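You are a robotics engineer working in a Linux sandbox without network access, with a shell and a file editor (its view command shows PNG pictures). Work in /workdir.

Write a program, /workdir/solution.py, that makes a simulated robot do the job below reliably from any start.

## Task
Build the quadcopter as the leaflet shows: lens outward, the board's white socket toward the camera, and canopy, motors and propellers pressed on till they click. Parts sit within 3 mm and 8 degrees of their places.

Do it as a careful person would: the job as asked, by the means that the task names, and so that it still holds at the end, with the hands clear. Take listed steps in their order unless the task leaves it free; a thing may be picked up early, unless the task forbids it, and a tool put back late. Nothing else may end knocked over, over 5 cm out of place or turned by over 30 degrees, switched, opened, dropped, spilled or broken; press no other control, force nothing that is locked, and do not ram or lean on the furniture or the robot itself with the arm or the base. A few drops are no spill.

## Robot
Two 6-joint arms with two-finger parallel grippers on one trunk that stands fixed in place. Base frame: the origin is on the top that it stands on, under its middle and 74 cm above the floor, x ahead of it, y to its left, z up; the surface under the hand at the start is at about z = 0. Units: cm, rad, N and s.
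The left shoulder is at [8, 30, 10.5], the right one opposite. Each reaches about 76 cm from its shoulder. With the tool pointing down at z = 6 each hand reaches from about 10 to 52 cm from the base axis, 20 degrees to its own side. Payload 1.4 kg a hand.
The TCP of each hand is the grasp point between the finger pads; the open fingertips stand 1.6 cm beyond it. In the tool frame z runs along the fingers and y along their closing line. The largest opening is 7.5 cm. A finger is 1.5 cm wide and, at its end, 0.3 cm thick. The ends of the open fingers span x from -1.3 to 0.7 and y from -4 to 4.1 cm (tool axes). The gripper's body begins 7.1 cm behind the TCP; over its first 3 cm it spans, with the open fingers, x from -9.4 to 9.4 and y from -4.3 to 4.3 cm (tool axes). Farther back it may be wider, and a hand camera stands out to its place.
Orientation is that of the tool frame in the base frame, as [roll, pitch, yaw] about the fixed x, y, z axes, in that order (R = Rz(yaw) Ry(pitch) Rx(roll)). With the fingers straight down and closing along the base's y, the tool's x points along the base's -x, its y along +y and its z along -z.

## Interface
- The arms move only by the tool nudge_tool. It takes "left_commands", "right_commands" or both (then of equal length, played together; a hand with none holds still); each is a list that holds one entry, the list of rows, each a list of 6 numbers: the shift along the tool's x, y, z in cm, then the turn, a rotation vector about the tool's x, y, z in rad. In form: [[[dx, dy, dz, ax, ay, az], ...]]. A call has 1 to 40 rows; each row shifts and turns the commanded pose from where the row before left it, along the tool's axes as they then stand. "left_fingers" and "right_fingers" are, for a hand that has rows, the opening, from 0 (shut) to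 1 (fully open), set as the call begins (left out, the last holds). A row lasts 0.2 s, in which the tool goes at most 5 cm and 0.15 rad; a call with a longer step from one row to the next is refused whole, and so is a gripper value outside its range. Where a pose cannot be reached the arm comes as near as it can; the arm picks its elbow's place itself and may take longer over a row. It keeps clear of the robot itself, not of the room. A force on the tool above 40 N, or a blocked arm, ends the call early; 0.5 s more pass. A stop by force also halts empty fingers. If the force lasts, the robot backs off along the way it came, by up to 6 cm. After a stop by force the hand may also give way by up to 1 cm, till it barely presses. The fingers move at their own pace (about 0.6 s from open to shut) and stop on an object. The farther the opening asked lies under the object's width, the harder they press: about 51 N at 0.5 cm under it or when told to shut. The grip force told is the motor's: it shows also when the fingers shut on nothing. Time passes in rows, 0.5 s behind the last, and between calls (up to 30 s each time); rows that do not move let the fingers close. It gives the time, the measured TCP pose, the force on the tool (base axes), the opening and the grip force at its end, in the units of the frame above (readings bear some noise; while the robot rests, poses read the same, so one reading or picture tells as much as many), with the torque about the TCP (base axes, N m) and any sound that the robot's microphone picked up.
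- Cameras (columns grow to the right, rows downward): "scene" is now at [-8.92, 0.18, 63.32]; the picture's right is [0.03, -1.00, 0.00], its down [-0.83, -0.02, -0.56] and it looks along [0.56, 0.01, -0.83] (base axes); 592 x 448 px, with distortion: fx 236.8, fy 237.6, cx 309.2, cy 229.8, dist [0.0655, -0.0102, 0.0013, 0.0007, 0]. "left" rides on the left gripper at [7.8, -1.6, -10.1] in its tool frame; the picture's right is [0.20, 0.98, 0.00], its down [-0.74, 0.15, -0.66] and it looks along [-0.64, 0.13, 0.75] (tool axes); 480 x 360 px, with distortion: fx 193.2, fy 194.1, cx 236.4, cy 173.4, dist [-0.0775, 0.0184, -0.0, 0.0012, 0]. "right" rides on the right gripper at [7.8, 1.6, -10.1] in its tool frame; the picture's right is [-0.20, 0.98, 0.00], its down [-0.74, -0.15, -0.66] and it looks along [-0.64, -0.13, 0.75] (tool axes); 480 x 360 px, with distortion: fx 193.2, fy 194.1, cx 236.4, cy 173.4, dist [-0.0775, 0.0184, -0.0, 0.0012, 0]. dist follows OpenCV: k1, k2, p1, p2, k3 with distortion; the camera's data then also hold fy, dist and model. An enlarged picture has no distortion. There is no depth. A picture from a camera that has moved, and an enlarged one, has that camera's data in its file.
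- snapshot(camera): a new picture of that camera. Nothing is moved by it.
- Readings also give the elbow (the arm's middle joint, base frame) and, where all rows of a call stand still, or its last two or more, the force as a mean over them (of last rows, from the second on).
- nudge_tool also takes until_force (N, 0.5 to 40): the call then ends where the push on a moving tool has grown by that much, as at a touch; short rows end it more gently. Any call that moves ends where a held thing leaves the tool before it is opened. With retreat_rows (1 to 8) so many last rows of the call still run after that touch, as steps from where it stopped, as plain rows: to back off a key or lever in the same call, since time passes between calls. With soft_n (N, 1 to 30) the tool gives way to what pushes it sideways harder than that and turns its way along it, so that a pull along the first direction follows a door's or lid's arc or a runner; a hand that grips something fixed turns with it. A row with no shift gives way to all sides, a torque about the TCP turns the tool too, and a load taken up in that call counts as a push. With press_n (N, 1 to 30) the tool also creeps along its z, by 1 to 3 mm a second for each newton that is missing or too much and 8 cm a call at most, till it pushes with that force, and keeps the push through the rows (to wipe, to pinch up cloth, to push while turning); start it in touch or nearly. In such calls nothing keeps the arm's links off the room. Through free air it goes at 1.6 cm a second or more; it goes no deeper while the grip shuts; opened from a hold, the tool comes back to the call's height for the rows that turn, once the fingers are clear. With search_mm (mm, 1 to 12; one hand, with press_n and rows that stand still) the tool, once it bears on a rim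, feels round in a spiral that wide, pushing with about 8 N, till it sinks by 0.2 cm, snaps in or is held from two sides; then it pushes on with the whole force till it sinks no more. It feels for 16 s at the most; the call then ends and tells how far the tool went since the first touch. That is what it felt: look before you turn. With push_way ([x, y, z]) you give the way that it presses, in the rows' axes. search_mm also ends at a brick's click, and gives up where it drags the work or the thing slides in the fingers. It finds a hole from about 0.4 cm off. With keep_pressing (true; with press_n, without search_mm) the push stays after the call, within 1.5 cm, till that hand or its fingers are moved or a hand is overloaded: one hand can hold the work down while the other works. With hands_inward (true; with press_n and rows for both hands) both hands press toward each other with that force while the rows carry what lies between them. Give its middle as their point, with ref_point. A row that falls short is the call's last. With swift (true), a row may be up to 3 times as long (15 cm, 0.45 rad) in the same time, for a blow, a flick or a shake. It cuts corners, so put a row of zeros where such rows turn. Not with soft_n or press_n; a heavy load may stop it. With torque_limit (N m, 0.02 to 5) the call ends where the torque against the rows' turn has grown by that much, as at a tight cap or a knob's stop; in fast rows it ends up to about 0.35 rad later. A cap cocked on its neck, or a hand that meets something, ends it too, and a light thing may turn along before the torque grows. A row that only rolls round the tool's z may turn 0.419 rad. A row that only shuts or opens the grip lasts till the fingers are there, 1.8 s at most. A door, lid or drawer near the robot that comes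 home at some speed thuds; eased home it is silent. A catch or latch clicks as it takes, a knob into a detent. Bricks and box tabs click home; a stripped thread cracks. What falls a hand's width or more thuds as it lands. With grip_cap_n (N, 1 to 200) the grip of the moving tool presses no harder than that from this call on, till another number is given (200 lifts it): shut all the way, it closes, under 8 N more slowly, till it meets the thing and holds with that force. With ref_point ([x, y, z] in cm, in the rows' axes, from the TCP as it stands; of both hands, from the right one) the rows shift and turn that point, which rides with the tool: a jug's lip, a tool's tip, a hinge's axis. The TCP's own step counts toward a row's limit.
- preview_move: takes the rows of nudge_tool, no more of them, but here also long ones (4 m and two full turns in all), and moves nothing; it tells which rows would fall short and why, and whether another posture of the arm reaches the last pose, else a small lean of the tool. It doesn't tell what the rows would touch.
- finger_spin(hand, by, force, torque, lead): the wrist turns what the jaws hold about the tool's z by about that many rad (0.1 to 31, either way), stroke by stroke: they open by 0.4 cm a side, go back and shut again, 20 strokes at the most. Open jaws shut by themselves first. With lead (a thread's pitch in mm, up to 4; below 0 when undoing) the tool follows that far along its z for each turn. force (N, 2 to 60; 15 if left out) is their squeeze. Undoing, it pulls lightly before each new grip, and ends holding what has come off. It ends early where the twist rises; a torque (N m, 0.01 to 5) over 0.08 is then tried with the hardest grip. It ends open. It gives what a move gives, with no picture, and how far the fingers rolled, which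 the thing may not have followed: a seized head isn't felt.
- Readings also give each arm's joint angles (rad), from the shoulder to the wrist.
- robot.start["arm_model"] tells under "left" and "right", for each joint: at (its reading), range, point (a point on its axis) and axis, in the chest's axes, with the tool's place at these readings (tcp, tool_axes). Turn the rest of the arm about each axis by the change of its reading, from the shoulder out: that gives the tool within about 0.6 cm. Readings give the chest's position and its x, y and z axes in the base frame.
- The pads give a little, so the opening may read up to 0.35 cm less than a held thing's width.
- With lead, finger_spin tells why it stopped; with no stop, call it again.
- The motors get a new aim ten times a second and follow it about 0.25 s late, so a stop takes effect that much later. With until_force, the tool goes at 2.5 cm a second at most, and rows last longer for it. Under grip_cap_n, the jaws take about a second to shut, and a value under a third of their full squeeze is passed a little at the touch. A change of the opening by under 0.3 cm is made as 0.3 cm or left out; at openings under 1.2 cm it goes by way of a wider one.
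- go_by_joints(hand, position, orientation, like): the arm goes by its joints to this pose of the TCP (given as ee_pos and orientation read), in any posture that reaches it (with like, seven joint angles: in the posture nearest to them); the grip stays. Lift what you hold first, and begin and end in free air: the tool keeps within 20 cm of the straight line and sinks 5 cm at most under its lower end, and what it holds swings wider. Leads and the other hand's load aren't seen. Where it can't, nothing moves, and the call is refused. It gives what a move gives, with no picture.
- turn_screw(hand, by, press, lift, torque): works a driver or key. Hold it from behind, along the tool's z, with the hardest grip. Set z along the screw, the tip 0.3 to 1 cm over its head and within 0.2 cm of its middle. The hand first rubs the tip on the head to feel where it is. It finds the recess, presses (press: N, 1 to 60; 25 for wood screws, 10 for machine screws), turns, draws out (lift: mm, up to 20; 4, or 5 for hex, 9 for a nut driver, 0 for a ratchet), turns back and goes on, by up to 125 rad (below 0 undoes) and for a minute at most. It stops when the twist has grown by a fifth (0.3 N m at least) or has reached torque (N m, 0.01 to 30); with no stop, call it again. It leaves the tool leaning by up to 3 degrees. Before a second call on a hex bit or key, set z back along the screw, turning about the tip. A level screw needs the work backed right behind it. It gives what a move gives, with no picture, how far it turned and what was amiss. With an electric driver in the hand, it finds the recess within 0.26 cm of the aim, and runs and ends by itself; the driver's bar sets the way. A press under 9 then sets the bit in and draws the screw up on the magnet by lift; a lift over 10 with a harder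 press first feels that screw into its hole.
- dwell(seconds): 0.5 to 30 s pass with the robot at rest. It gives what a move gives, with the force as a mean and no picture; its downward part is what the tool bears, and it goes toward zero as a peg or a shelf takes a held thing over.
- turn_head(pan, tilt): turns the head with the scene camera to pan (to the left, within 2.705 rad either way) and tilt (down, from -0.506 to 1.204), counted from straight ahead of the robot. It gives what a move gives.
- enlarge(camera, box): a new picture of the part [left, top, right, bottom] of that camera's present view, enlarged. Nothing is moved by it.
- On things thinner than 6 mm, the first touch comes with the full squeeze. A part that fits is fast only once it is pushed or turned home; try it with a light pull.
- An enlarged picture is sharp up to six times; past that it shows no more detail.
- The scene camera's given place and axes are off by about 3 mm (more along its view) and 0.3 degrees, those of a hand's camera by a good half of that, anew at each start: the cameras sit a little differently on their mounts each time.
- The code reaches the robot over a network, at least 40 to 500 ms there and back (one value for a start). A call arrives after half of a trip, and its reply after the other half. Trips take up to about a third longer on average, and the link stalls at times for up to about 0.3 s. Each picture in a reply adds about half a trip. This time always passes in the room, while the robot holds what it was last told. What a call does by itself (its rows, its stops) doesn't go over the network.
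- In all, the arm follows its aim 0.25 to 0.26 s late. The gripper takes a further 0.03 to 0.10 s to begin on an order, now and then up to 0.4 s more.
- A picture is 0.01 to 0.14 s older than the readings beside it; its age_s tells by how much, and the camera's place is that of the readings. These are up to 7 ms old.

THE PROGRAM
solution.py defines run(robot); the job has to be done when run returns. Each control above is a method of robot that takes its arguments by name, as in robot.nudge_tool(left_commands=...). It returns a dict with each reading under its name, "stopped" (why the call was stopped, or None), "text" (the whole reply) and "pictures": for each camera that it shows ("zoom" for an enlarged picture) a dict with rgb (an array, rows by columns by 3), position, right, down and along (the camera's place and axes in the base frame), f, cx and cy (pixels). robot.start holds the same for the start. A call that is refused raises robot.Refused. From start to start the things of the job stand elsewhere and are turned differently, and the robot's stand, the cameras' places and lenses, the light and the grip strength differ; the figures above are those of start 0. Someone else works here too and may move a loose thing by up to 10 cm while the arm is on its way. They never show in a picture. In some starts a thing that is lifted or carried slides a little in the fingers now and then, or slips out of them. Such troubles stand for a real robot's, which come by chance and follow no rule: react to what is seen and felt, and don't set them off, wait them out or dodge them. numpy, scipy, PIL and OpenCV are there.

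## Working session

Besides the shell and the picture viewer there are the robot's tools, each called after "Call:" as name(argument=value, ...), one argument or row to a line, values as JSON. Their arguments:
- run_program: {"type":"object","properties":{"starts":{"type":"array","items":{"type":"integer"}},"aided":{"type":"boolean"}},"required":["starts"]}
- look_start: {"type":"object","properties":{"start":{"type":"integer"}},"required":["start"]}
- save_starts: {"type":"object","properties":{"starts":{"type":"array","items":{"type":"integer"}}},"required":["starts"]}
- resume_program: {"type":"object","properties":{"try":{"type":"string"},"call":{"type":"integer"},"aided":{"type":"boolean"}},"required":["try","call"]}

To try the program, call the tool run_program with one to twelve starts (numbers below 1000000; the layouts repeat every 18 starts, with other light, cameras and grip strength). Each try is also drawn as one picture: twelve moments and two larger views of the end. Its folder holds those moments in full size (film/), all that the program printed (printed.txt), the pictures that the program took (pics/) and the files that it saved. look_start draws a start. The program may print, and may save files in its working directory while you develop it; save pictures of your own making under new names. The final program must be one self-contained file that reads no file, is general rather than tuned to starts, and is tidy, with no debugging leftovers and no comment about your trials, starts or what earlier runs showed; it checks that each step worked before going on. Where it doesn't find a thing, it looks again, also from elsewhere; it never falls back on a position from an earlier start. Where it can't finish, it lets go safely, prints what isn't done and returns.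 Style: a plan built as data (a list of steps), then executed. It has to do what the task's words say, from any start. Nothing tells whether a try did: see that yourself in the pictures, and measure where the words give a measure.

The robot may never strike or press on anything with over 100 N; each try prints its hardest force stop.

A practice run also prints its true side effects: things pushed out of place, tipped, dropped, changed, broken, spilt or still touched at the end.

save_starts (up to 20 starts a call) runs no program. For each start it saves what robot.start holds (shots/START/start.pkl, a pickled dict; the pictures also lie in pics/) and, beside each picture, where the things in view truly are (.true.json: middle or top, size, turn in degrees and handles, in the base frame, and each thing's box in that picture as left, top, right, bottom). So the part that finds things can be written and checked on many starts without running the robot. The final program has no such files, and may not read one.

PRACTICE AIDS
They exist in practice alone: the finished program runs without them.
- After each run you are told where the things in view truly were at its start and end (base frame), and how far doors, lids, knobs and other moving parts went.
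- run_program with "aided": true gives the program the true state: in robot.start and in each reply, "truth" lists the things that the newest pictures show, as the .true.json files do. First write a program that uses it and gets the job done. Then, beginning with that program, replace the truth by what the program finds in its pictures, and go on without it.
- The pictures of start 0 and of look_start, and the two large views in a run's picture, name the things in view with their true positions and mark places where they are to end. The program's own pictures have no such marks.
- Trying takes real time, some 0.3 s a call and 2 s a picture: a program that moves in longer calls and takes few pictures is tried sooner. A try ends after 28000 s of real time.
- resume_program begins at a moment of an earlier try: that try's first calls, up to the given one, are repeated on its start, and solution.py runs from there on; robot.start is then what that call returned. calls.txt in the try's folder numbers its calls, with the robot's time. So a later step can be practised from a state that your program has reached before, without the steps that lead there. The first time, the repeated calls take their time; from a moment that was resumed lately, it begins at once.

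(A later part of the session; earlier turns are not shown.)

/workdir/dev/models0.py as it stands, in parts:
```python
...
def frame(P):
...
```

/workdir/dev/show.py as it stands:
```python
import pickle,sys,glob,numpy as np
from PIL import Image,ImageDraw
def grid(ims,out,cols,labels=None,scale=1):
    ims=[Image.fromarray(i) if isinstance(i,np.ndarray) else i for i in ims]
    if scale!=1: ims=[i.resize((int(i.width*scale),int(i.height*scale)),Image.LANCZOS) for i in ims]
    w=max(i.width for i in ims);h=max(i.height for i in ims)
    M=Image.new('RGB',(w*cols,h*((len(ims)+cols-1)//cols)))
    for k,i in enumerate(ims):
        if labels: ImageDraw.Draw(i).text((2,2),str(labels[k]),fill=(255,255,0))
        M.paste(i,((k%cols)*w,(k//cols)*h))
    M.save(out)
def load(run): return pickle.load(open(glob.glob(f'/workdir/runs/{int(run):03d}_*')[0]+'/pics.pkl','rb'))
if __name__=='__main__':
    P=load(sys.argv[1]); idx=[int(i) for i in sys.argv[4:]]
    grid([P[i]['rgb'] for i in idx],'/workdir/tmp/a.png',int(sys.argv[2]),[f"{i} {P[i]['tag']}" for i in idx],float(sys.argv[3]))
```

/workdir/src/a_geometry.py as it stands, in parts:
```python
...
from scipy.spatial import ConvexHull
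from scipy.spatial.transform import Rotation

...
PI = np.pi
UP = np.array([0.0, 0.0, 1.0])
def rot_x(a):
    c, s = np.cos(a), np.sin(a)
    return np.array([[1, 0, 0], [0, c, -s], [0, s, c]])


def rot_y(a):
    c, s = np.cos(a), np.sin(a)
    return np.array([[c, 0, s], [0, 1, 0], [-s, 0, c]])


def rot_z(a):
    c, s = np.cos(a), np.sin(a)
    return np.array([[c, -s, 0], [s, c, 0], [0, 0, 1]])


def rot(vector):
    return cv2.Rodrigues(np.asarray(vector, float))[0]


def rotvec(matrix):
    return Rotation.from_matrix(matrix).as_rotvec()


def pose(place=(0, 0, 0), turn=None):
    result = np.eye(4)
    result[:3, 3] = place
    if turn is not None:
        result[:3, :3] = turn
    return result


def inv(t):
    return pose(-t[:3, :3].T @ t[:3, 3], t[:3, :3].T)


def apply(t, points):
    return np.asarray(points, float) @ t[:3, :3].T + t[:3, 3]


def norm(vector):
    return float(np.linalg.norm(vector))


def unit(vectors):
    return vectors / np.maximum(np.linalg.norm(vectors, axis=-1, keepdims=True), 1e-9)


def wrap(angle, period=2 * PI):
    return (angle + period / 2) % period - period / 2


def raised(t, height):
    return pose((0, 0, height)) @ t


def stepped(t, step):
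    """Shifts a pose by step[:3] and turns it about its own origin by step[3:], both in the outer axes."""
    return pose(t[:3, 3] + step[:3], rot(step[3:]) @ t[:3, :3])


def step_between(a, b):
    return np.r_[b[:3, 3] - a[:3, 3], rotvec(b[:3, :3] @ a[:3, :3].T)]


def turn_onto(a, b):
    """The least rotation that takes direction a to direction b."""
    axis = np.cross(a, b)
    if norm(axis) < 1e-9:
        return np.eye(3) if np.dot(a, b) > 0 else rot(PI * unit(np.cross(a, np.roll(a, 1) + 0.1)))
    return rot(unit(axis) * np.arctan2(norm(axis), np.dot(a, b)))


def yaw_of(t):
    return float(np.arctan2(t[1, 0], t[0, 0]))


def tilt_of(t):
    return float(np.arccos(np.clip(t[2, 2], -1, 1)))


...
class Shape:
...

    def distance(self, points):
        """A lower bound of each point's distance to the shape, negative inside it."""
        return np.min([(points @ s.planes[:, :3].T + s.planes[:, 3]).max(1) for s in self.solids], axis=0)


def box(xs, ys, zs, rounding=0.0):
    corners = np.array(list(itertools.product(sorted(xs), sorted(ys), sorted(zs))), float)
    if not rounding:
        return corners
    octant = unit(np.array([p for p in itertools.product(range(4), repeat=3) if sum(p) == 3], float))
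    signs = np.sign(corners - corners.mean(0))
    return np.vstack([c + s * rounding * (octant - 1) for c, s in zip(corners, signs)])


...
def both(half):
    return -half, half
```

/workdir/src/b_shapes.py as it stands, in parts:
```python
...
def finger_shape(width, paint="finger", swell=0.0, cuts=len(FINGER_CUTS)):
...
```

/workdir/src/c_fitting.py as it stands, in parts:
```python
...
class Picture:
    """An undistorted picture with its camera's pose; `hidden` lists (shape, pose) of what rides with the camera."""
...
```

View /workdir/tmp/a.png

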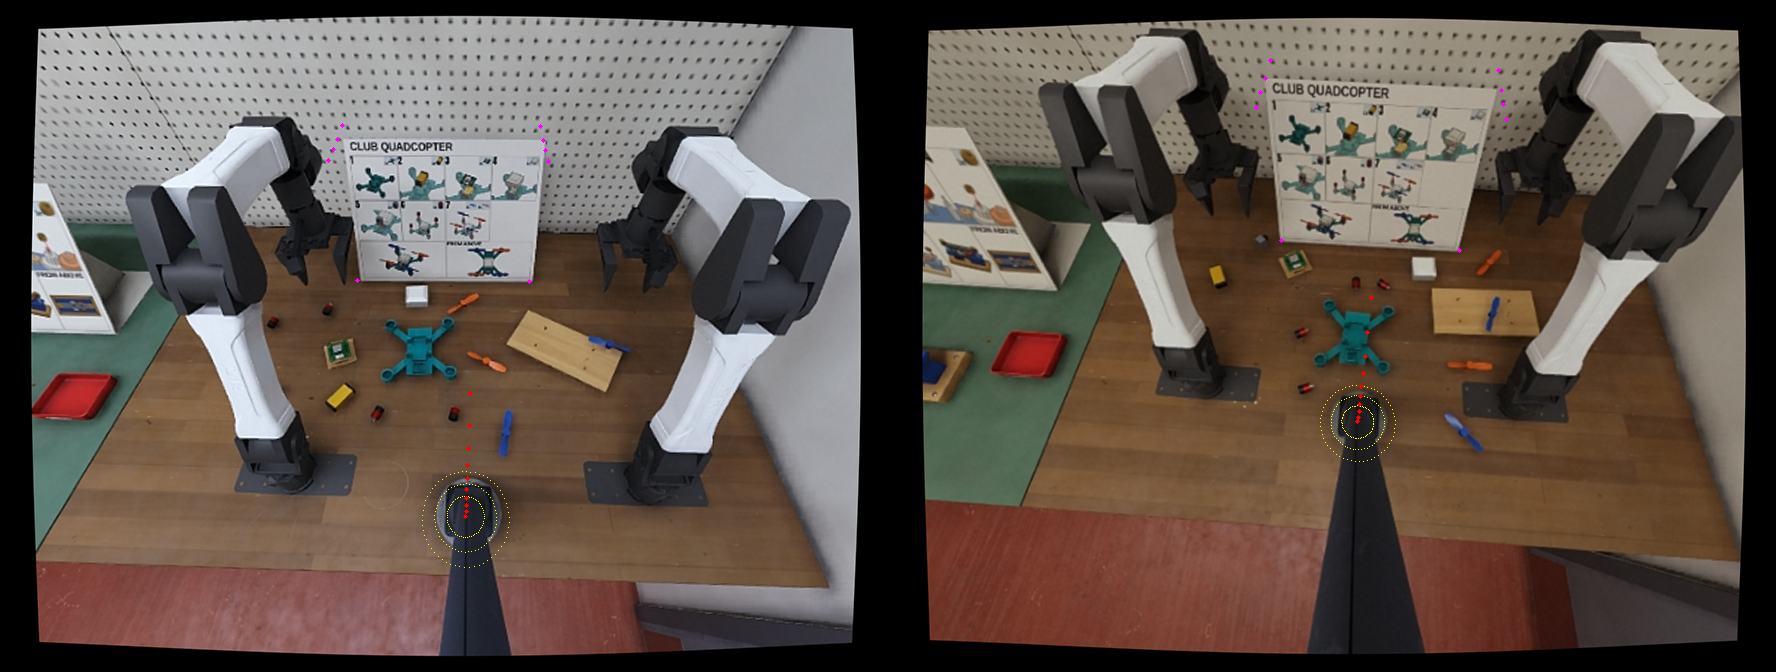

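```bash
cd /workdir && df -h . | tail -1; ls runs/006_start5 runs/006_start5/pics | head -24; head -5 runs/006_start5/calls.txt; du -sh runs/*; python3 - <<'E'
import sys; sys.path.insert(0,'/workdir/dev')
from show import load
P=load(6); p=P[3]
print({k:v for k,v in p.items() if k not in('rgb','truth')}, p['rgb'].shape)
P=load(5)
for i,p in enumerate(P): print(i,p['cam'],p['tag'],p.get('box'),p['rgb'].shape,end=' | ')
E
```

```text
/dev/vda        252G  1.6G   80G   2% /
runs/006_start5:
calls.txt
film
film.png
log.txt
pics
pics.pkl
printed.txt
solution.py

runs/006_start5/pics:
000_left.json
000_left.png
000_right.json
000_right.png
000_scene.json
000_scene.png
002_zoom.json
002_zoom.png
004_zoom.json
004_zoom.png
006_zoom.json
006_zoom.png
009_zoom.json
1 1.4 s go_by_joints
2 1.5 s enlarge
3 2.9 s go_by_joints
4 2.9 s enlarge
5 4.8 s go_by_joints
7.5M	runs/002_start0
7.4M	runs/003_start5
33M	runs/004_start2
53M	runs/005_start12
62M	runs/006_start5
{'position': array([18.2 , 10.86, 13.28]), 'right': array([ 0.6596,  0.7458, -0.0929]), 'down': array([ 0.3286, -0.175 ,  0.9281]), 'along': array([ 0.6759, -0.6427, -0.3605]), 'f': 306.2, 'cx': 236.5, 'cy': 293.8, 'age_s': 0.051, 'tag': 'pose', 'cam': 'left', 'zoom': True, 'box': [np.float64(98.87512941160324), np.float64(2.0244101376971315), np.float64(378.8751294116032), np.float64(212.02441013769715)], 'state': {'stopped': None, 'clock': 6.3, 'left_ee_pos': [26.69, 2.81, 8.04], 'left_orientation': [3.138, 0.492, 2.234], 'left_wrist_force': [0.4, -1.2, 0.9], 'left_torque': [-0.03, 0.02, -0.03], 'left_width': 7.5, 'left_finger_force': 0.0, 'left_joint angles': [0.925, 0.003, 0.0, 2.032, 0.614, 1.583, 0.016], 'left_elbow': [7.29, 28.3, 36.89], 'right_ee_pos': [39.87, -29.72, 13.12], 'right_orientation': [3.137, 0.003, 3.135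], 'right_wrist_force': [0.4, 0.1, 0.8], 'right_torque': [0.02, -0.01, -0.01], 'right_width': 7.5, 'right_finger_force': 0.2, 'right_joint angles': [0.005, 0.435, 0.0, 1.271, 1.435, 1.566, 0.012], 'right_elbow': [19.1, -29.9, 34.49], 'chest position': [0.0, -0.01, 10.49], 'chest axes': [[1.0, 0.0, 0.0], [0.0, 1.0, 0.0], [0.0, 0.0, 1.0]], 'head pan, tilt': [0.119, 0.932], 'truth': [{'name': 'quadcopter frame', 'centre': [27.8, 1.4, 2.0], 'size': [14.8, 14.8, 4.0], 'yaw': 99.0, 'tilt': 0, 'foot_top_z': [0.0, 4.1]}, {'name': 'flight battery', 'centre': [43.3, 25.0, 0.8], 'size': [2.5, 5.5, 1.6], 'yaw': -83.0, 'tilt': 0, 'foot_top_z': [0.0, 1.6]}, {'name': 'flight board', 'centre': [44.4, 16.3, 1.9], 'size': [4.4, 4.4, 1.2], 'yaw': -97.0, 'tilt': 0, 'foot_top_z': [1.3, 2.5]}, {'name': 'flight camera', 'centre': [44.9, 7.9, 1.2], 'size': [1.9, 2.6, 2.4], 'yaw': 23.0, 'tilt': 0, 'foot_top_z': [0.0, 2.4]}, {'name': 'quadcopter motor', 'centre': [41.7, -7.0, 0.9], 'size': [1.8, 1.8, 3.0], 'yaw': 3.0, 'tilt': 90, 'foot_top_z': [0.0, 1.8]}, {'name': 'quadcopter motor', 'centre': [51.4, 34.0, 0.9], 'size': [1.8, 1.8, 3.0], 'yaw': 148.0, 'tilt': 90, 'foot_top_z': [0.0, 1.8]}, {'name': 'quadcopter motor', 'centre': [23.0, 14.4, 0.9], 'size': [1.8, 1.8, 3.0], 'yaw': -145.0, 'tilt': 90, 'foot_top_z': [0.0, 1.8]}, {'name': 'quadcopter motor', 'centre': [31.7, 20.4, 0.9], 'size': [1.8, 1.8, 3.0], 'yaw': 2.0, 'tilt': 90, 'foot_top_z': [0.0, 1.8]}, {'name': 'orange propeller', 'centre': [39.1, 1.3, 0.6], 'size': [8.8, 1.5, 1.1], 'yaw': 89.0, 'tilt': 0, 'foot_top_z': [0.0, 1.1]}, {'name': 'blue propeller', 'centre': [20.2, -13.7, 0.6], 'size': [8.8, 1.5, 1.1], 'yaw': -178.0, 'tilt': 0, 'foot_top_z': [0.0, 1.1]}, {'name': 'orange propeller', 'centre': [41.3, -18.1, 1.5], 'size': [8.8, 1.5, 1.1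], 'yaw': 105.0, 'tilt': 1, 'foot_top_z': [0.8, 2.1]}, {'name': 'blue propeller', 'centre': [16.2, -21.3, 0.6], 'size': [8.8, 1.5, 1.1], 'yaw': -41.0, 'tilt': 0, 'foot_top_z': [0.0, 1.1]}, {'name': 'white canopy', 'centre': [45.7, 0.4, 1.3], 'size': [5.0, 5.0, 2.5], 'yaw': 71.0, 'tilt': 0, 'foot_top_z': [0.0, 2.5]}, {'name': 'propeller board', 'centre': [40.7, -26.5, 0.8], 'size': [22.0, 11.0, 1.5], 'yaw': -75.0, 'tilt': 0, 'foot_top_z': [0.0, 1.5]}, {'name': 'board rest', 'centre': [44.4, 16.3, 0.7], 'size': [6.0, 6.0, 1.3], 'yaw': -97.0, 'tilt': 0, 'foot_top_z': [0.0, 1.3]}, {'name': 'quadcopter leaflet', 'centre': [60.9, 0.0, 13.3], 'size': [42.0, 19.3, 26.5], 'yaw': -90.0, 'tilt': 0, 'foot_top_z': [0.0, 26.5]}]}} (358, 480, 3)
0 left frame_full None (360, 480, 3) | 1 left frame [np.float64(89.59192161036327), np.float64(18.82703816899111), np.float64(349.5919216103633), np.float64(213.82703816899112)] (358, 480, 3) | 2 left frame [np.float64(147.7728578797366), np.float64(77.5555440106575), np.float64(257.7728578797366), np.float64(160.0555440106575)] (358, 480, 3) | 3 left frame [np.float64(195.87890231402554), np.float64(83.62057723640046), np.float64(305.87890231402554), np.float64(166.12057723640046)] (358, 480, 3) | 4 left frame_full None (360, 480, 3) | 5 left frame [np.float64(91.71844256949927), np.float64(18.36144190900447), np.float64(351.7184425694993), np.float64(213.36144190900447)] (358, 480, 3) | 6 left frame [np.float64(162.50284232746301), np.float64(68.50814634001101), np.float64(272.502842327463), np.float64(151.00814634001102)] (358, 480, 3) | 7 left frame [np.float64(171.5518162015255), np.float64(96.01320150290937), np.float64(281.5518162015255), np.float64(178.51320150290937)] (358, 480, 3) | 8 left frame_full None (360, 480, 3) | 9 left frame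 [np.float64(87.75286551166258), np.float64(17.389200568641897), np.float64(347.75286551166255), np.float64(212.3892005686419)] (358, 480, 3) | 10 left frame [np.float64(147.2393590905856), np.float64(67.48582897470632), np.float64(257.2393590905856), np.float64(149.98582897470632)] (358, 480, 3) | 11 left frame [np.float64(187.29245605874965), np.float64(95.90292152023574), np.float64(297.2924560587496), np.float64(178.40292152023574)] (358, 480, 3) | 12 left frame_full None (360, 480, 3) | 13 left frame [np.float64(91.13061792535464), np.float64(0.7996694574260061), np.float64(351.1306179253546), np.float64(195.799669457426)] (358, 480, 3) | 14 left frame [np.float64(156.8160754777857), np.float64(72.37938881142091), np.float64(266.8160754777857), np.float64(154.8793888114209)] (358, 480, 3) | 15 left frame [np.float64(187.08756269922264), np.float64(33.42125646101701), np.float64(297.08756269922264), np.float64(115.92125646101701)] (358, 480, 3) | 16 left flight board_full None (360, 480, 3) | 17 left flight board [np.float64(169.94698417279426), np.float64(60.3404096408774), np.float64(269.94698417279426), np.float64(135.3404096408774)] (358, 480, 3) | 18 left flight board_full None (360, 480, 3) | 19 left flight board [np.float64(172.3831225988588), np.float64(60.99713068200734), np.float64(272.3831225988588), np.float64(135.99713068200734)] (358, 480, 3) | 20 left flight board_full None (360, 480, 3) | 21 left flight board [np.float64(174.25631559388597), np.float64(38.31145665863072), np.float64(274.256315593886), np.float64(113.31145665863072)] (358, 480, 3) | 22 left camera_full None (360, 480, 3) | 23 left camera [np.float64(170.93839966284727), np.float64(59.28991671440072), np.float64(270.93839966284725), np.float64(134.2899167144007)] (358, 480, 3) | 24 left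 camera_full None (360, 480, 3) | 25 left camera [np.float64(175.6486183896513), np.float64(57.13348338154006), np.float64(275.6486183896513), np.float64(132.13348338154006)] (358, 480, 3) | 26 left camera_full None (360, 480, 3) | 27 left camera [np.float64(174.95929177607462), np.float64(39.059814826246296), np.float64(274.9592917760746), np.float64(114.0598148262463)] (358, 480, 3) | 28 left battery_full None (360, 480, 3) | 29 left battery [np.float64(169.98848434009918), np.float64(58.95911047979857), np.float64(269.98848434009915), np.float64(133.95911047979857)] (358, 480, 3) | 30 left battery_full None (360, 480, 3) | 31 left battery [np.float64(172.94519325142568), np.float64(60.407648170534145), np.float64(272.9451932514257), np.float64(135.40764817053415)] (358, 480, 3) | 32 left battery_full None (360, 480, 3) | 33 left battery [np.float64(175.36377088572272), np.float64(38.494931160531635), np.float64(275.3637708857227), np.float64(113.49493116053164)] (358, 480, 3) | 34 left motor_full None (360, 480, 3) | 35 left motor [np.float64(170.97302497437053), np.float64(60.204639975559886), np.float64(270.97302497437056), np.float64(135.20463997555987)] (358, 480, 3) | 36 left motor_full None (360, 480, 3) | 37 left motor [np.float64(172.9330753377692), np.float64(60.23594190731076), np.float64(272.9330753377692), np.float64(135.23594190731075)] (358, 480, 3) | 38 left motor_full None (360, 480, 3) | 39 left motor [np.float64(175.15980274785582), np.float64(38.078483018627665), np.float64(275.1598027478558), np.float64(113.07848301862767)] (358, 480, 3) | 40 right canopy_full None (360, 480, 3) | 41 right canopy [np.float64(189.68121591451052), np.float64(52.672319399871185), np.float64(309.6812159145105), np.float64(142.67231939987118)] (358, 480, 3) | 42 right canopy_full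 None (360, 480, 3) | 43 right canopy [np.float64(189.5946311369715), np.float64(52.52026450227616), np.float64(309.5946311369715), np.float64(142.52026450227618)] (358, 480, 3) | 44 right orange_full None (360, 480, 3) | 45 right orange [np.float64(184.76738235749826), np.float64(64.88881947034514), np.float64(324.76738235749826), np.float64(169.88881947034514)] (358, 480, 3) | 46 right orange_full None (360, 480, 3) | 47 right orange [np.float64(177.38703409266319), np.float64(23.647781452436064), np.float64(317.38703409266316), np.float64(128.64778145243605)] (358, 480, 3) | 48 right orange_full None (360, 480, 3) | 49 right orange [np.float64(182.1590854331986), np.float64(45.87966494103995), np.float64(322.1590854331986), np.float64(150.87966494103995)] (358, 480, 3) | 50 right fingers1 [130, 90, 350, 255] (358, 480, 3) | 51 right fingersfull1 [0, 0, 480, 360] (358, 480, 3) | 52 right fingers0.5 [130, 90, 350, 255] (358, 480, 3) | 53 right fingersfull0.5 [0, 0, 480, 360] (358, 480, 3) | 54 right fingers0.25 [130, 90, 350, 255] (358, 480, 3) | 55 right fingersfull0.25 [0, 0, 480, 360] (358, 480, 3) | 56 right fingers0 [130, 90, 350, 255] (358, 480, 3) | 57 right fingersfull0 [0, 0, 480, 360] (358, 480, 3) | 58 left side_full None (360, 480, 3) | 59 left side [np.float64(107.88723451489167), np.float64(31.91535809044234), np.float64(327.8872345148917), np.float64(196.91535809044234)] (358, 480, 3) | 60 left side_full None (360, 480, 3) | 61 left side [np.float64(109.89032744606465), np.float64(33.158043803901506), np.float64(329.89032744606465), np.float64(198.1580438039015)] (358, 480, 3) | 62 left side_full None (360, 480, 3) | 63 left side [np.float64(110.39852660468003), np.float64(32.24343180577995), np.float64(330.39852660468), np.float64(197.24343180577995)] (358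, 480, 3) | 
```

```bash
cd /workdir && cat > src/d_arms.py <<'E'
# ---------------------------------------------------------------- the arms

class Trouble(Exception):
    """A step did not go as it should."""


SIDES = {"left": 1, "right": -1}
LOWEST = np.array([-2.58, -1.536, 0.45, -1.536, 0.035, -2.059])
HIGHEST = np.array([2.58, 2.059, 3.054, 1.536, 3.107, 2.059])
UPPER_ARM, FOREARM, WRIST = np.array([0, 0, 26.4]), np.array([24.5, 0, 6.0]), np.array([7.4, 0, 0])
HAND, HAND_AXES = np.array([4.4, 0, 16.63]), rot_y(PI / 2)
MOUNTS = {"left": pose((7.78, -1.6, -10.11), rot((-0.5992, -0.4879, 1.3039))),
          "right": pose((7.78, 1.6, -10.11), rot((-0.5135, -0.633, 1.69)))}
SLACK = np.array([0.011, 0.008, 0.01, 0.02, 0.02, 0.03])  # more than the play and the sticking of each joint
STILL = [0.0] * 6


def down(yaw):
    """Fingers straight down, the hand's camera on the side opposite to yaw."""
    return rot_z(yaw) @ np.diag([-1.0, 1, -1])


def shoulder(sign):
    return np.array([6, 30 * sign, 10.5])


def forward(sign, joints):
    turn = rot_z(-sign * joints[0])
    place = shoulder(sign) + 2 * turn[:, 0]
    for angle, link in ((joints[1], UPPER_ARM), (joints[2] - PI / 2, FOREARM), (joints[3], WRIST)):
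        turn = turn @ rot_y(angle)
        place = place + turn @ link
    turn = turn @ rot_z(sign * (joints[4] - PI / 2)) @ rot_x(-sign * joints[5]) @ HAND_AXES
    return pose(place + turn @ HAND, turn)


def inverse(sign, tool):
    """The joints for a tool pose, elbow up. Out of reach, the elbow comes out straight and so beyond its limit."""
    wrist = tool[:3, 3] - tool[:3, :3] @ HAND - shoulder(sign)
    yaw = np.arctan2(wrist[1], wrist[0])
    hand = rot_z(-yaw) @ tool[:3, :3] @ HAND_AXES.T
    swing, pitch = np.arcsin(np.clip(hand[1, 0], -1, 1)), wrap(np.arctan2(-hand[2, 0], hand[0, 0]) - PI / 2) + PI / 2
    rest = rot_z(-swing) @ rot_y(-pitch) @ hand
    out, up = np.hypot(wrist[0], wrist[1]) - 2 - WRIST[0] * np.cos(pitch), wrist[2] + WRIST[0] * np.sin(pitch)
    upper, fore = UPPER_ARM[2], np.hypot(FOREARM[0], FOREARM[2])
    bend = np.arccos(np.clip((out ** 2 + up ** 2 - upper ** 2 - fore ** 2) / (2 * upper * fore), -1, 1))
    lift = np.arctan2(out, up) - np.arctan2(fore * np.sin(bend), upper + fore * np.cos(bend))
    elbow = bend + np.arctan2(FOREARM[2], FOREARM[0])
    return np.array([-sign * yaw, lift, elbow, pitch - lift - elbow + PI / 2, sign * swing + PI / 2,
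                     -sign * np.arctan2(rest[2, 1], rest[1, 1])])


def room(joints):
    """How far the joints are from their nearest limit."""
    return float(min((joints - LOWEST).min(), (HIGHEST - joints).min()))


def zoom_box(lens, camera, point, field):
    """The part of a camera's view, at most six times smaller than all of it, that spans field cm round a point."""
    local = apply(inv(camera), point)
    flat = local[:2] / max(local[2], 1.0)
    square = min(flat @ flat, 3.0)
    centre = flat * (1 + lens["dist"][0] * square + lens["dist"][1] * square ** 2) * lens["f"] + (lens["cx"], lens["cy"])
    whole = np.array(lens["rgb"].shape[1::-1])
    size = whole * np.clip(field * lens["f"] / max(local[2], 1.0) / whole[1], 1 / 6, 1)
    corner = np.clip(centre - size / 2, 0, whole - size)
    return [int(round(v)) for v in (*corner, *(corner + size))]


class Arm:
    """One arm. Its poses are true ones: the errors of its joint readings are learnt from what its camera sees."""

    def __init__(self, robot, side, lens):
        self.robot, self.side, self.sign, self.lens = robot, side, SIDES[side], lens
        self.reply, self.mount = robot.start, MOUNTS[side]
        self.errors = np.zeros(9)  # of the six joints, and of the shoulder's place
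        self.doubt = np.diag(np.square([0.04] * 6 + [0.4, 0.4, 0.1]))
        self.load = None

    @property
    def width(self):
        return float(self.reply[self.side + "_width"])

    @property
    def force(self):
        return np.array(self.reply[self.side + "_wrist_force"], float)

    @property
    def joints(self):
        turn = Rotation.from_euler("xyz", self.reply[self.side + "_orientation"]).as_matrix()
        return inverse(self.sign, pose(self.reply[self.side + "_ee_pos"], turn))

    @property
    def tool(self):
        return self.tool_at(self.joints)

    def tool_at(self, joints, errors=None):
        errors = self.errors if errors is None else errors
        return pose(errors[6:]) @ forward(self.sign, joints + errors[:6])

    def joints_for(self, tool):
        return inverse(self.sign, pose(-self.errors[6:]) @ tool) - self.errors[:6]

    def learn(self, seen, true, noise):
        """Corrects the errors, given where a thing was seen just now and where it truly is."""
        joints, in_hand = self.joints, inv(self.tool) @ seen
        self.doubt[:6, :6] += np.eye(6) * 0.001 ** 2
        errors = self.errors
        for _ in range(2):
            here = self.tool_at(joints, errors) @ in_hand
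            slope = np.array([step_between(here, self.tool_at(joints, errors + 1e-4 * unit_step) @ in_hand)
                              for unit_step in np.eye(9)]).T / 1e-4
            gain = self.doubt @ slope.T @ np.linalg.inv(slope @ self.doubt @ slope.T + np.diag(np.square(noise)))
            errors = self.errors + gain @ (step_between(here, true) + slope @ (errors - self.errors))
        self.errors, self.doubt = errors, self.doubt - gain @ slope @ self.doubt

    def look(self, point, field):
        reply = self.robot.enlarge(camera=self.side, box=zoom_box(self.lens, self.tool @ self.mount, point, field))
        picture = Picture(reply["pictures"]["zoom"], hidden=[(finger_shape(round(self.width, 2)), self.tool)])
        picture.pose = self.tool @ self.mount
        return picture

    def send(self, rows, opening=None, **options):
        if opening is not None:
            options[self.side + "_fingers"] = float(np.clip(opening / 7.5, 0, 1))
        try:
            self.reply = self.robot.nudge_tool(**{self.side + "_commands": [rows]}, **options)
        except self.robot.Refused as refusal:
            raise Trouble(f"a move was refused: {refusal}") from refusal
        return self.reply["stopped"]

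    def rows_through(self, track):
        rows, here = [], forward(self.sign, self.joints)
        for joints in track:
            there = forward(self.sign, joints)
            step = inv(here) @ there
            rows.append([float(v) for v in (*step[:3, 3], *rotvec(step[:3, :3]))])
            here = there
        return rows

    def follow(self, track, **options):
        rows = self.rows_through(track)
        for first in range(0, len(rows), 40):
            if stopped := self.send(rows[first:first + 40], **options):
                raise Trouble(f"the {self.side} arm was stopped: {stopped}")

    def line(self, start, goal, pace):
        """Joints along a straight way between two poses."""
        step = step_between(start, goal)
        count = int(max(norm(step[:3]) / pace, norm(step[3:]) / 0.1)) + 1
        track = [self.joints_for(stepped(start, step * k / count)) for k in range(1, count + 1)]
        if min(room(joints) for joints in track) < -0.15:
            raise Trouble(f"the {self.side} arm cannot reach that far")
        return track

    def arc(self, start, goal, pace):
        """Joints along an even turn of all joints."""
        marks = [forward(self.sign, joints) for joints in np.linspace(start, goal, 7)]
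        steps = [step_between(a, b) for a, b in zip(marks, marks[1:])]
        count = int(6 * max(max(norm(s[:3]) / pace, norm(s[3:]) / 0.13) for s in steps)) + 1
        return list(np.linspace(start, goal, count + 1)[1:])

    def glide(self, goal, pace=1.5, **options):
        self.follow(self.line(self.tool, goal, pace), **options)

    def rise(self, height, pace=1.5, **options):
        self.glide(raised(self.tool, height), pace, **options)

    def come_down(self, goal, height):
        """Comes to a pose from above with each joint always from the same side, so that it stops repeatably."""
        top = raised(goal, height)
        above = self.joints_for(top)
        swing = self.joints_for(goal) - above
        side = np.where(np.abs(swing) > 0.1 * SLACK, np.sign(swing), 1)
        aside = above - side * np.maximum(SLACK - np.abs(swing), 0)
        start = self.tool
        lifted = raised(start, max(top[2, 3] - start[2, 3], 0))
        self.follow(self.line(start, lifted, 1.5) + self.arc(self.joints_for(lifted), aside, 1.5) + [aside, above]
                    + self.line(top, goal, 0.8))

    def open(self, opening):
        self.send([STILL] * 2, opening, grip_cap_n=200)

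    def shut(self, force):
        self.send([STILL] * 5, 0, grip_cap_n=force)
E
cat > src/e_planning.py <<'E'
# ---------------------------------------------------------------- things, and ways to take and move them

class Thing:
    """Something on the bench. A part that is built in has a seat: its pose in the frame."""

    def __init__(self, kind, place, shape=None):
        self.kind, self.place, self.shape, self.seat = kind, place, shape or SHAPES[kind], None

    @property
    def middle(self):
        return apply(self.place, self.shape.middle)

    @property
    def body(self):
        return self.shape, self.place


# holds: the tool's yaw in the part, the point between the pads, the part's width there, and a cost.
# turns: how many turns about z leave the part the same. mouth: how high over its seat it first meets the frame.
Kind = namedtuple("Kind", "holds turns mouth clicks")
ACROSS_X, ACROSS_Y = PI / 2, 0.0
PROPELLER = Kind([(ACROSS_Y, (0, 0, 0.85), 1.5, 0)], 2, 0.85, True)
KINDS = {
    "battery": Kind([(ACROSS_X, (0, 0, 1.15), 2.47, 0), (ACROSS_Y, (0, 0, 1.15), 5.5, 3)], 2, 0.55, False),
    "board": Kind([(k * ACROSS_X, (0, 0, 1.0), 1.78, 0) for k in (-1, 1)]
                  + [(k * PI, (0, 0, 1.0), 1.58, 0.2) for k in (0, 1)], 1, 0.6, False),
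    "canopy": Kind([(ACROSS_X, (0, 0, 1.3), 5.0, 0)], 4, 1.45, True),
    "camera": Kind([(k * ACROSS_X, (0, 0, z), 1.9, cost) for k in (-1, 1) for z, cost in ((1.75, 0), (1.3, 0.5))]
                   + [(k * PI, (0, -0.5, 1.5), 2.61, 4) for k in (0, 1)], 1, 0.85, False),
    "motor": Kind([(ACROSS_Y, (0, 0, 1.8), 1.8, 0), (ACROSS_Y, (0, 0, 1.2), 1.8, 0.3)], 24, 1.0, True),
    "orange": PROPELLER, "blue": PROPELLER}
PAD = np.array([0.03, 0, 1.05])  # the middle of the pads' round ends, in the tool's axes
HOVER, GAP_TO_TAKE, GAP_TO_LEAVE = 4.0, 0.8, 0.35

Grasp = namedtuple("Grasp", "tool width cost")
Move = namedtuple("Move", "cost arm grasp start end rest")  # the part's poses when taken, let go and at rest


@lru_cache(maxsize=None)
def grasps_of(kind):
    return [Grasp(pose(point, down(yaw) @ rot_y(lean)) @ pose(-PAD), width, cost)
            for yaw, point, width, cost in KINDS[kind].holds for lean in np.radians(np.arange(-180, 180, 6))]


def twins(kind, place):
    turns = KINDS[kind].turns
    return [place @ pose(turn=rot_z(2 * PI * k / turns)) for k in range(turns)]


def lattice(xs, ys, zs, pitch):
    axes = [np.linspace(a, b, int((b - a) / pitch) + 2) for a, b in (xs, ys, zs)]
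    points = np.stack(np.meshgrid(*axes), -1).reshape(-1, 3)
    return points[((points == points.min(0)) | (points == points.max(0))).any(1)]


@lru_cache(maxsize=64)
def hand_points(sign, opening):
    """Points all over a hand, in the tool's axes."""
    cuts = np.array(FINGER_CUTS)[::-1]
    levels = np.r_[np.arange(1.6, -1.5, -0.3), np.arange(-2, -6.1, -1.0)]
    front, rear, pad, back = (np.interp(levels, cuts[:, 0], column) for column in cuts.T[1:])
    fingers = [np.c_[front + share * (rear - front), s * (opening / 2 + y), levels]
               for s in (-1, 1) for y in (pad, back) for share in (0, 0.5, 1)]
    return np.vstack(fingers + [lattice((-9.4, 0.7), both(4.3), (-10.1, -7.1), 1.6),
                                lattice((-8, -0.8), both(3.6), (-27, -10.1), 4),
                                lattice((6.5, 10.2), (-1.6 * sign - 2, -1.6 * sign + 2), (-13, -9.3), 2)])


def clearance(points, things, enough=2.0):
    """The least distance of points to the bench and the things on it, as far as it is under enough."""
    least = min(enough, points[:, 2].min())
    for thing in things:
        near = points[np.linalg.norm(points - thing.middle, axis=1) < thing.shape.radius + least]
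        if len(near):
            least = min(least, thing.shape.distance(apply(inv(thing.place), near), least).min())
    return float(least)


def lean_of(tool):
    return PI - tilt_of(tool)


def reach_cost(arm, tool, lean_price):
    """What speaks against working at a pose as far as the arm alone goes; infinite where it cannot."""
    if tool[2, 2] > -0.65 or abs(tool[2, 1]) > 0.42:
        return np.inf
    spare = min(room(arm.joints_for(tool)), room(arm.joints_for(raised(tool, HOVER))) + 0.03)
    if spare < 0.05:
        return np.inf
    return (lean_price * lean_of(tool) ** 2 + 12 * tool[2, 1] ** 2 + 6 * max(0.25 - spare, 0)
            + norm(tool[:2, 3] - shoulder(arm.sign)[:2]) / 50)


def crowding_cost(arm, tool, width, gap, things, wanted):
    """What speaks against a pose as far as the things round the hand go; infinite where it would touch one."""
    shut, opened = (apply(tool, hand_points(arm.sign, round(min(w, 7.5), 1))) for w in (width, width + 2 * gap))
    points = np.vstack([shut, opened, opened + UP, opened + 2.2 * UP, opened + HOVER * UP])
    tips = np.linalg.norm(points[:, :2] - tool[:2, 3], axis=1) < 2.5 + width / 2
    near, far = clearance(points[tips] + 0.0, things, wanted), clearance(points[~tips], things, 1.5)
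    if near < 0.08 or far < 0.5:
        return np.inf
    return 3 * (1 - near / wanted) + 2 * (1.5 - far)


def cheapest(options, extra_cost, limit=np.inf):
    """The best of (cost, ...) options once a further cost, dear to work out, is added; None if there is none."""
    best = None
    for option in sorted((o for o in options if o[0] < limit), key=lambda o: o[0]):
        if option[0] >= limit:
            break
        total = option[0] + extra_cost(option)
        if total < limit:
            limit, best = total, (total, *option[1:])
    return best


class Planner:
    """Finds the next move that brings one part nearer to one of its seats."""

    def __init__(self, arms, part, seats, things, shunned=()):
        self.arms, self.part, self.kind, self.seats, self.shunned = arms, part, part.kind, seats, shunned
        self.things = [thing for thing in things if thing is not part]
        self.grasps = grasps_of(self.kind)
        self.seatings = {}

    def best_twin(self, arm, grasp, place, gap, wanted, lean_price):
        options = [(reach_cost(arm, twin @ grasp.tool, lean_price), twin) for twin in twins(self.kind, place)]
        return cheapest(options, lambda o: crowding_cost(arm, o[1] @ grasp.tool, grasp.width, gap, self.things, wanted))

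    def taking(self, arm, grasp, place):
        return self.best_twin(arm, grasp, place, GAP_TO_TAKE, 0.5, 1.0)

    def seating(self, arm, index):
        if (arm.side, index) not in self.seatings:
            found = [self.best_twin(arm, self.grasps[index], seat, GAP_TO_LEAVE, 0.3, 8.0) for seat in self.seats]
            self.seatings[arm.side, index] = min(filter(None, found), key=lambda o: o[0], default=None)
        return self.seatings[arm.side, index]

    def direct(self, place):
        """The best move from a pose straight into a seat."""
        options = [(seating[0] + grasp.cost + self.shunned.count(arm.side), arm, grasp, seating[1])
                   for arm in self.arms for index, grasp in enumerate(self.grasps)
                   if lean_of(grasp.tool) < 0.6 and (seating := self.seating(arm, index))]
        best = cheapest(options, lambda o: (self.taking(o[1], o[2], place) or (np.inf,))[0])
        if best:
            cost, arm, grasp, seat = best
            return Move(cost, arm, grasp, self.taking(arm, grasp, place)[1], seat, None)
        return None

    def spots(self):
        """Free places on the bench between the arms, the roomiest and nearest first."""
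        radius = np.linalg.norm(self.part.shape.corners[:, :2], axis=1).max()
        spots = []
        for x, y in itertools.product(np.arange(14, 46, 2.0), np.arange(-32, 33, 2.0)):
            free = clearance(np.array([[x, y, 9.0]]), [], 9) and footprint_room((x, y), self.things) - radius
            if free > 2.0:
                way = norm(self.part.middle[:2] - (x, y)) + norm(self.seats[0][:2, 3] - (x, y))
                spots.append((way / 30 + 0.6 * max(6 - free, 0), x, y))
        chosen = []
        for cost, x, y in sorted(spots):
            if all(np.hypot(x - a, y - b) > 5 for _, a, b in chosen):
                chosen.append((cost, x, y))
        return chosen

    def set_down(self, place, turning, then):
        """The best move to a free spot, with a quarter turn toward upright or none; then rates what may follow."""
        takings = [(found[0] + grasp.cost + self.shunned.count(arm.side), arm, grasp, found[1])
                   for arm in self.arms for grasp in self.grasps if (found := self.taking(arm, grasp, place))]
        best = None
        for spot_cost, x, y in self.spots():
            if best and spot_cost + 1 > best.cost:
                break
            options = [(cost + spot_cost + slant_cost + reach_cost(arm, end @ grasp.tool, 1.0), arm, grasp, start, end, rest)
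                       for cost, arm, grasp, start in takings
                       for slant_cost, end, rest in self.landings(grasp, start, (x, y), turning)]
            found = cheapest(options, lambda o: crowding_cost(o[1], o[4] @ o[2].tool, o[2].width, GAP_TO_LEAVE,
                                                              self.things, 0.5) + then(o[5]),
                             best.cost if best else np.inf)
            best = Move(*found) if found else best
        return best
E
```

```text
(no output)
```

```bash
cd /workdir && python3 - <<'E'
import re
p='src/a_geometry.py'; s=open(p).read()
old=s[s.index('    def distance(self, points):'):s.index('def box(')]
new='''    def distance(self, points, enough):
        """How near the nearest of some points comes to the shape (negative inside it), if nearer than enough."""
        near = cdist(points, self.balls[:, :3]) < self.balls[:, 3] + enough
        for i in np.flatnonzero(near.any(0)):
            planes = self.solids[i].planes
            enough = min(enough, (points[near[:, i]] @ planes[:, :3].T + planes[:, 3]).max(1).min())
        return float(enough)


'''
s=s.replace(old,new).replace('from scipy.spatial.transform','from scipy.spatial.distance import cdist\nfrom scipy.spatial.transform')
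open(p,'w').write(s)
p='src/e_planning.py'; s=open(p).read()
s=s[:s.index('def clearance(')]+'''def distance_to(points, things, enough):
    for thing in things:
        near = points[np.linalg.norm(points - thing.middle, axis=1) < thing.shape.radius + enough]
        if len(near):
            enough = thing.shape.distance(apply(inv(thing.place), near), enough)
    return enough


def clearance(points, things, enough):
    """How near points come to the bench or a thing on it, if nearer than enough."""
    return distance_to(points, things, min(enough, float(points[:, 2].min())))


def lean_of(tool):
    return PI - tilt_of(tool)


def levelled(turn):
    """A part's attitude, set right so that the axis that is nearest to upright stands upright."""
    axis = np.argmax(np.abs(turn[2]))
    return turn_onto(turn[:, axis] * np.sign(turn[2, axis]), UP) @ turn


def is_upright(place):
    return tilt_of(place) < 0.7


def lifted(arm, joints, height, inward):
    """Joints for the same tool turn at a height at least, and as much nearer to the shoulder as that needs."""
    tool = arm.tool_at(joints)
    home = np.r_[unit(shoulder(arm.sign)[:2] - tool[:2, 3]), 0]
    for way in np.arange(inward, inward + 30, 1.5):
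        joints = arm.joints_for(pose(way * home + max(height - tool[2, 3], 0) * UP) @ tool)
        if room(joints) > 0.02:
            break
    return np.clip(joints, LOWEST, HIGHEST)


def route(arm, end, things, pace):
    """Joints along a way through free air, for the hand and what it holds."""
    points = hand_points(arm.sign, round(arm.width, 1))
    if arm.load:
        points = np.vstack([points, apply(arm.grip, arm.load.shape.outer)])
    things = [thing for thing in things if thing is not arm.load]

    def free(joints):
        cloud = apply(arm.tool_at(joints), points)
        return min(distance_to(cloud, things, 2.0), cloud[:, 2].min() - 1.8)

    start = arm.joints
    first, last = (min(free(joints) - 0.2, 1.7) for joints in (start, end))
    for inward, height in itertools.product((0, 6, 14), (0, 7, 9.5, 13, 18, 26)):
        marks = [start, lifted(arm, start, height, inward), lifted(arm, end, height, inward), end]
        legs = list(zip(marks, marks[1:]))
        if all(free(joints) > needed for leg, needed in zip(legs, (first, 1.7, last)) for joints in arm.arc(*leg, 1.2)):
            return [joints for a, b in legs if norm(a - b) > 1e-4 for joints in arm.arc(a, b, pace)] or [end]
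    raise Trouble(f"there is no free way for the {arm.side} arm")


def reach_cost(arm, tool, lean_price):
    """What speaks against working at a pose as far as the arm alone goes; infinite where it cannot."""
    if tool[2, 2] > -0.7 or abs(tool[2, 1]) > 0.42:
        return np.inf
    spare = min(room(arm.joints_for(tool)), room(arm.joints_for(raised(tool, HOVER))) + 0.03)
    if spare < 0.05:
        return np.inf
    return (lean_price * lean_of(tool) ** 2 + 12 * tool[2, 1] ** 2 + 6 * max(0.25 - spare, 0)
            + norm(tool[:2, 3] - shoulder(arm.sign)[:2]) / 50)


def crowding_cost(arm, tool, width, gap, things, wanted):
    """What speaks against a pose as far as the things round the hand go; infinite where it would touch one."""
    shut, opened = (hand_points(arm.sign, round(min(w, 7.5), 1)) for w in (width, width + 2 * gap))
    tips = np.tile(shut[:, 2] > -1.5, 5)
    points = np.vstack([apply(tool, shut)] + [apply(raised(tool, height), opened) for height in (0, 1, 2.2, HOVER)])
    far = clearance(points[~tips], things, 1.5)
    near = clearance(points[tips], things, wanted) if far > 0.5 else 0
    return 3 * (1 - near / wanted) + 2 * (1.5 - far) if near > 0.08 else np.inf


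def cheapest(options, further_cost, limit=np.inf):
    """The best of some (cost, ...) once a further cost, dear to work out, is added; None if there is none."""
    best = None
    for option in sorted(options, key=lambda o: o[0]):
        if option[0] >= limit:
            break
        total = option[0] + further_cost(*option[1:])
        if total < limit:
            limit, best = total, (total, *option[1:])
    return best


def cost_of(option):
    return option[0] if option else np.inf


class Planner:
    """Finds the next move that brings a part nearer to one of some seats: into it, or by way of a free spot."""

    EXTRA_MOVE = 2.5

    def __init__(self, arms, part, seats, things):
        self.arms, self.part, self.seats = arms, part, seats
        self.things = [thing for thing in things if thing is not part]
        self.grasps, self.prospects = grasps_of(part.kind), {}
        self.seatings = [(found[0] + grasp.cost, arm, grasp, found[1])
                         for arm in arms for grasp in self.grasps if lean_of(grasp.tool) < 0.6 for seat in seats
                         if (found := self.best_twin(arm, grasp, seat, GAP_TO_LEAVE, 0.3, 8.0))]

    def next_move(self):
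        place = self.part.place
        move = self.direct(place) if is_upright(place) else self.set_down(place, True, np.inf)
        return self.set_down(place, False, cost_of(move)) or move

    def best_twin(self, arm, grasp, place, gap, wanted, lean_price):
        options = [(reach_cost(arm, twin @ grasp.tool, lean_price), twin) for twin in twins(self.part.kind, place)]
        return cheapest(options, lambda twin: crowding_cost(arm, twin @ grasp.tool, grasp.width, gap, self.things, wanted))

    def taking(self, arm, grasp, place):
        return self.best_twin(arm, grasp, place, GAP_TO_TAKE, 0.5, 1.0)

    def direct(self, place):
        best = cheapest(self.seatings, lambda arm, grasp, seat: cost_of(self.taking(arm, grasp, place)))
        if not best:
            return None
        cost, arm, grasp, seat = best
        return Move(cost, arm, grasp, self.taking(arm, grasp, place)[1], seat, None)

    def spots(self):
        """Free places on the bench between the arms, the roomiest and nearest first."""
        radius = np.linalg.norm(self.part.shape.corners[:, :2], axis=1).max()
        rated = []
        for x, y in itertools.product(np.arange(14, 46, 2.0), np.arange(-34, 35, 2.0)):
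            free = distance_to(np.array([[x, y, 0.5], [x, y, 1.4]]), self.things, radius + 5) - radius
            way = norm(self.part.middle[:2] - (x, y)) + norm(self.seats[0][:2, 3] - (x, y))
            rated.append((way / 40 + 0.5 * (5 - free) if free > 1.5 else np.inf, x, y))
        chosen = []
        for cost, x, y in sorted(rated):
            if cost < np.inf and all(np.hypot(x - a, y - b) > 5 for _, a, b in chosen):
                chosen.append((cost, x, y))
        return chosen

    def attitudes(self, grasp, start, turning):
        """(cost, attitude when let go, attitude at rest). A part that is let go at a slant drops onto its face."""
        turn = levelled(start[:3, :3])
        if not turning:
            return [(0.0, turn, turn)]
        axis = turn @ grasp.tool[:3, 1]
        senses = [s for s in (-1, 1) if (rot(s * PI / 2 * axis) @ turn)[2, 2] > turn[2, 2] + 0.5]
        options = [(12 * slant ** 2, rot(s * (PI / 2 - slant) * axis) @ turn, rot(s * PI / 2 * axis) @ turn)
                   for s in senses for slant in (0.1, 0.2, 0.3, 0.4)]
        return [option for option in options if (option[1] @ grasp.tool[:3, :3])[2, 2] < -0.7]

    def takings(self, place, turning):
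        return [(found[0] + grasp.cost + slant_cost, arm, grasp, found[1], turn, rest)
                for arm in self.arms for grasp in self.grasps
                if (not turning or any(self.attitudes(grasp, twin, True) for twin in twins(self.part.kind, place)[::6]))
                and (found := self.taking(arm, grasp, place))
                for slant_cost, turn, rest in self.attitudes(grasp, found[1], turning)]

    def on_bench(self, x, y, turn):
        corners = (self.part.shape.corners - self.part.shape.middle) @ turn.T
        return pose((x, y, -corners[:, 2].min()), turn) @ pose(-self.part.shape.middle)

    def prospect(self, rest):
        """What the next move from a pose of rest would cost."""
        key = (*apply(rest, self.part.shape.middle).round(), *rest[:3, 2].round(1),
               is_upright(rest) and round(yaw_of(rest) * KINDS[self.part.kind].turns % (2 * PI) / KINDS[self.part.kind].turns * 2))
        if key not in self.prospects:
            self.prospects[key] = (cost_of(self.direct(rest)) if is_upright(rest)
                                   else self.TURN + min(map(cost_of, self.takings(rest, True)), default=np.inf))
        return self.prospects[key]

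    def set_down(self, place, turning, limit):
        """The best move to a free spot, with or without a quarter turn toward upright, if it costs under limit."""
        takings = sorted(self.takings(place, turning), key=cost_of)[:12]
        best = None
        for spot_cost, x, y in self.spots():
            options = []
            for (cost, arm, grasp, start, turn, rest), yaw in itertools.product(takings, np.arange(12) * PI / 6):
                end = self.on_bench(x, y, rot_z(yaw) @ turn)
                options.append((cost + spot_cost + self.EXTRA_MOVE + reach_cost(arm, end @ grasp.tool, 1.0),
                                arm, grasp, start, end, self.on_bench(x, y, rot_z(yaw) @ rest)))
            found = cheapest(options, lambda arm, grasp, start, end, rest: self.landing_cost(arm, grasp, end, rest), limit)
            if found:
                best, limit = Move(*found), found[0]
        return best
'''
open(p,'w').write(s)
E
```

```text
(no output)
```

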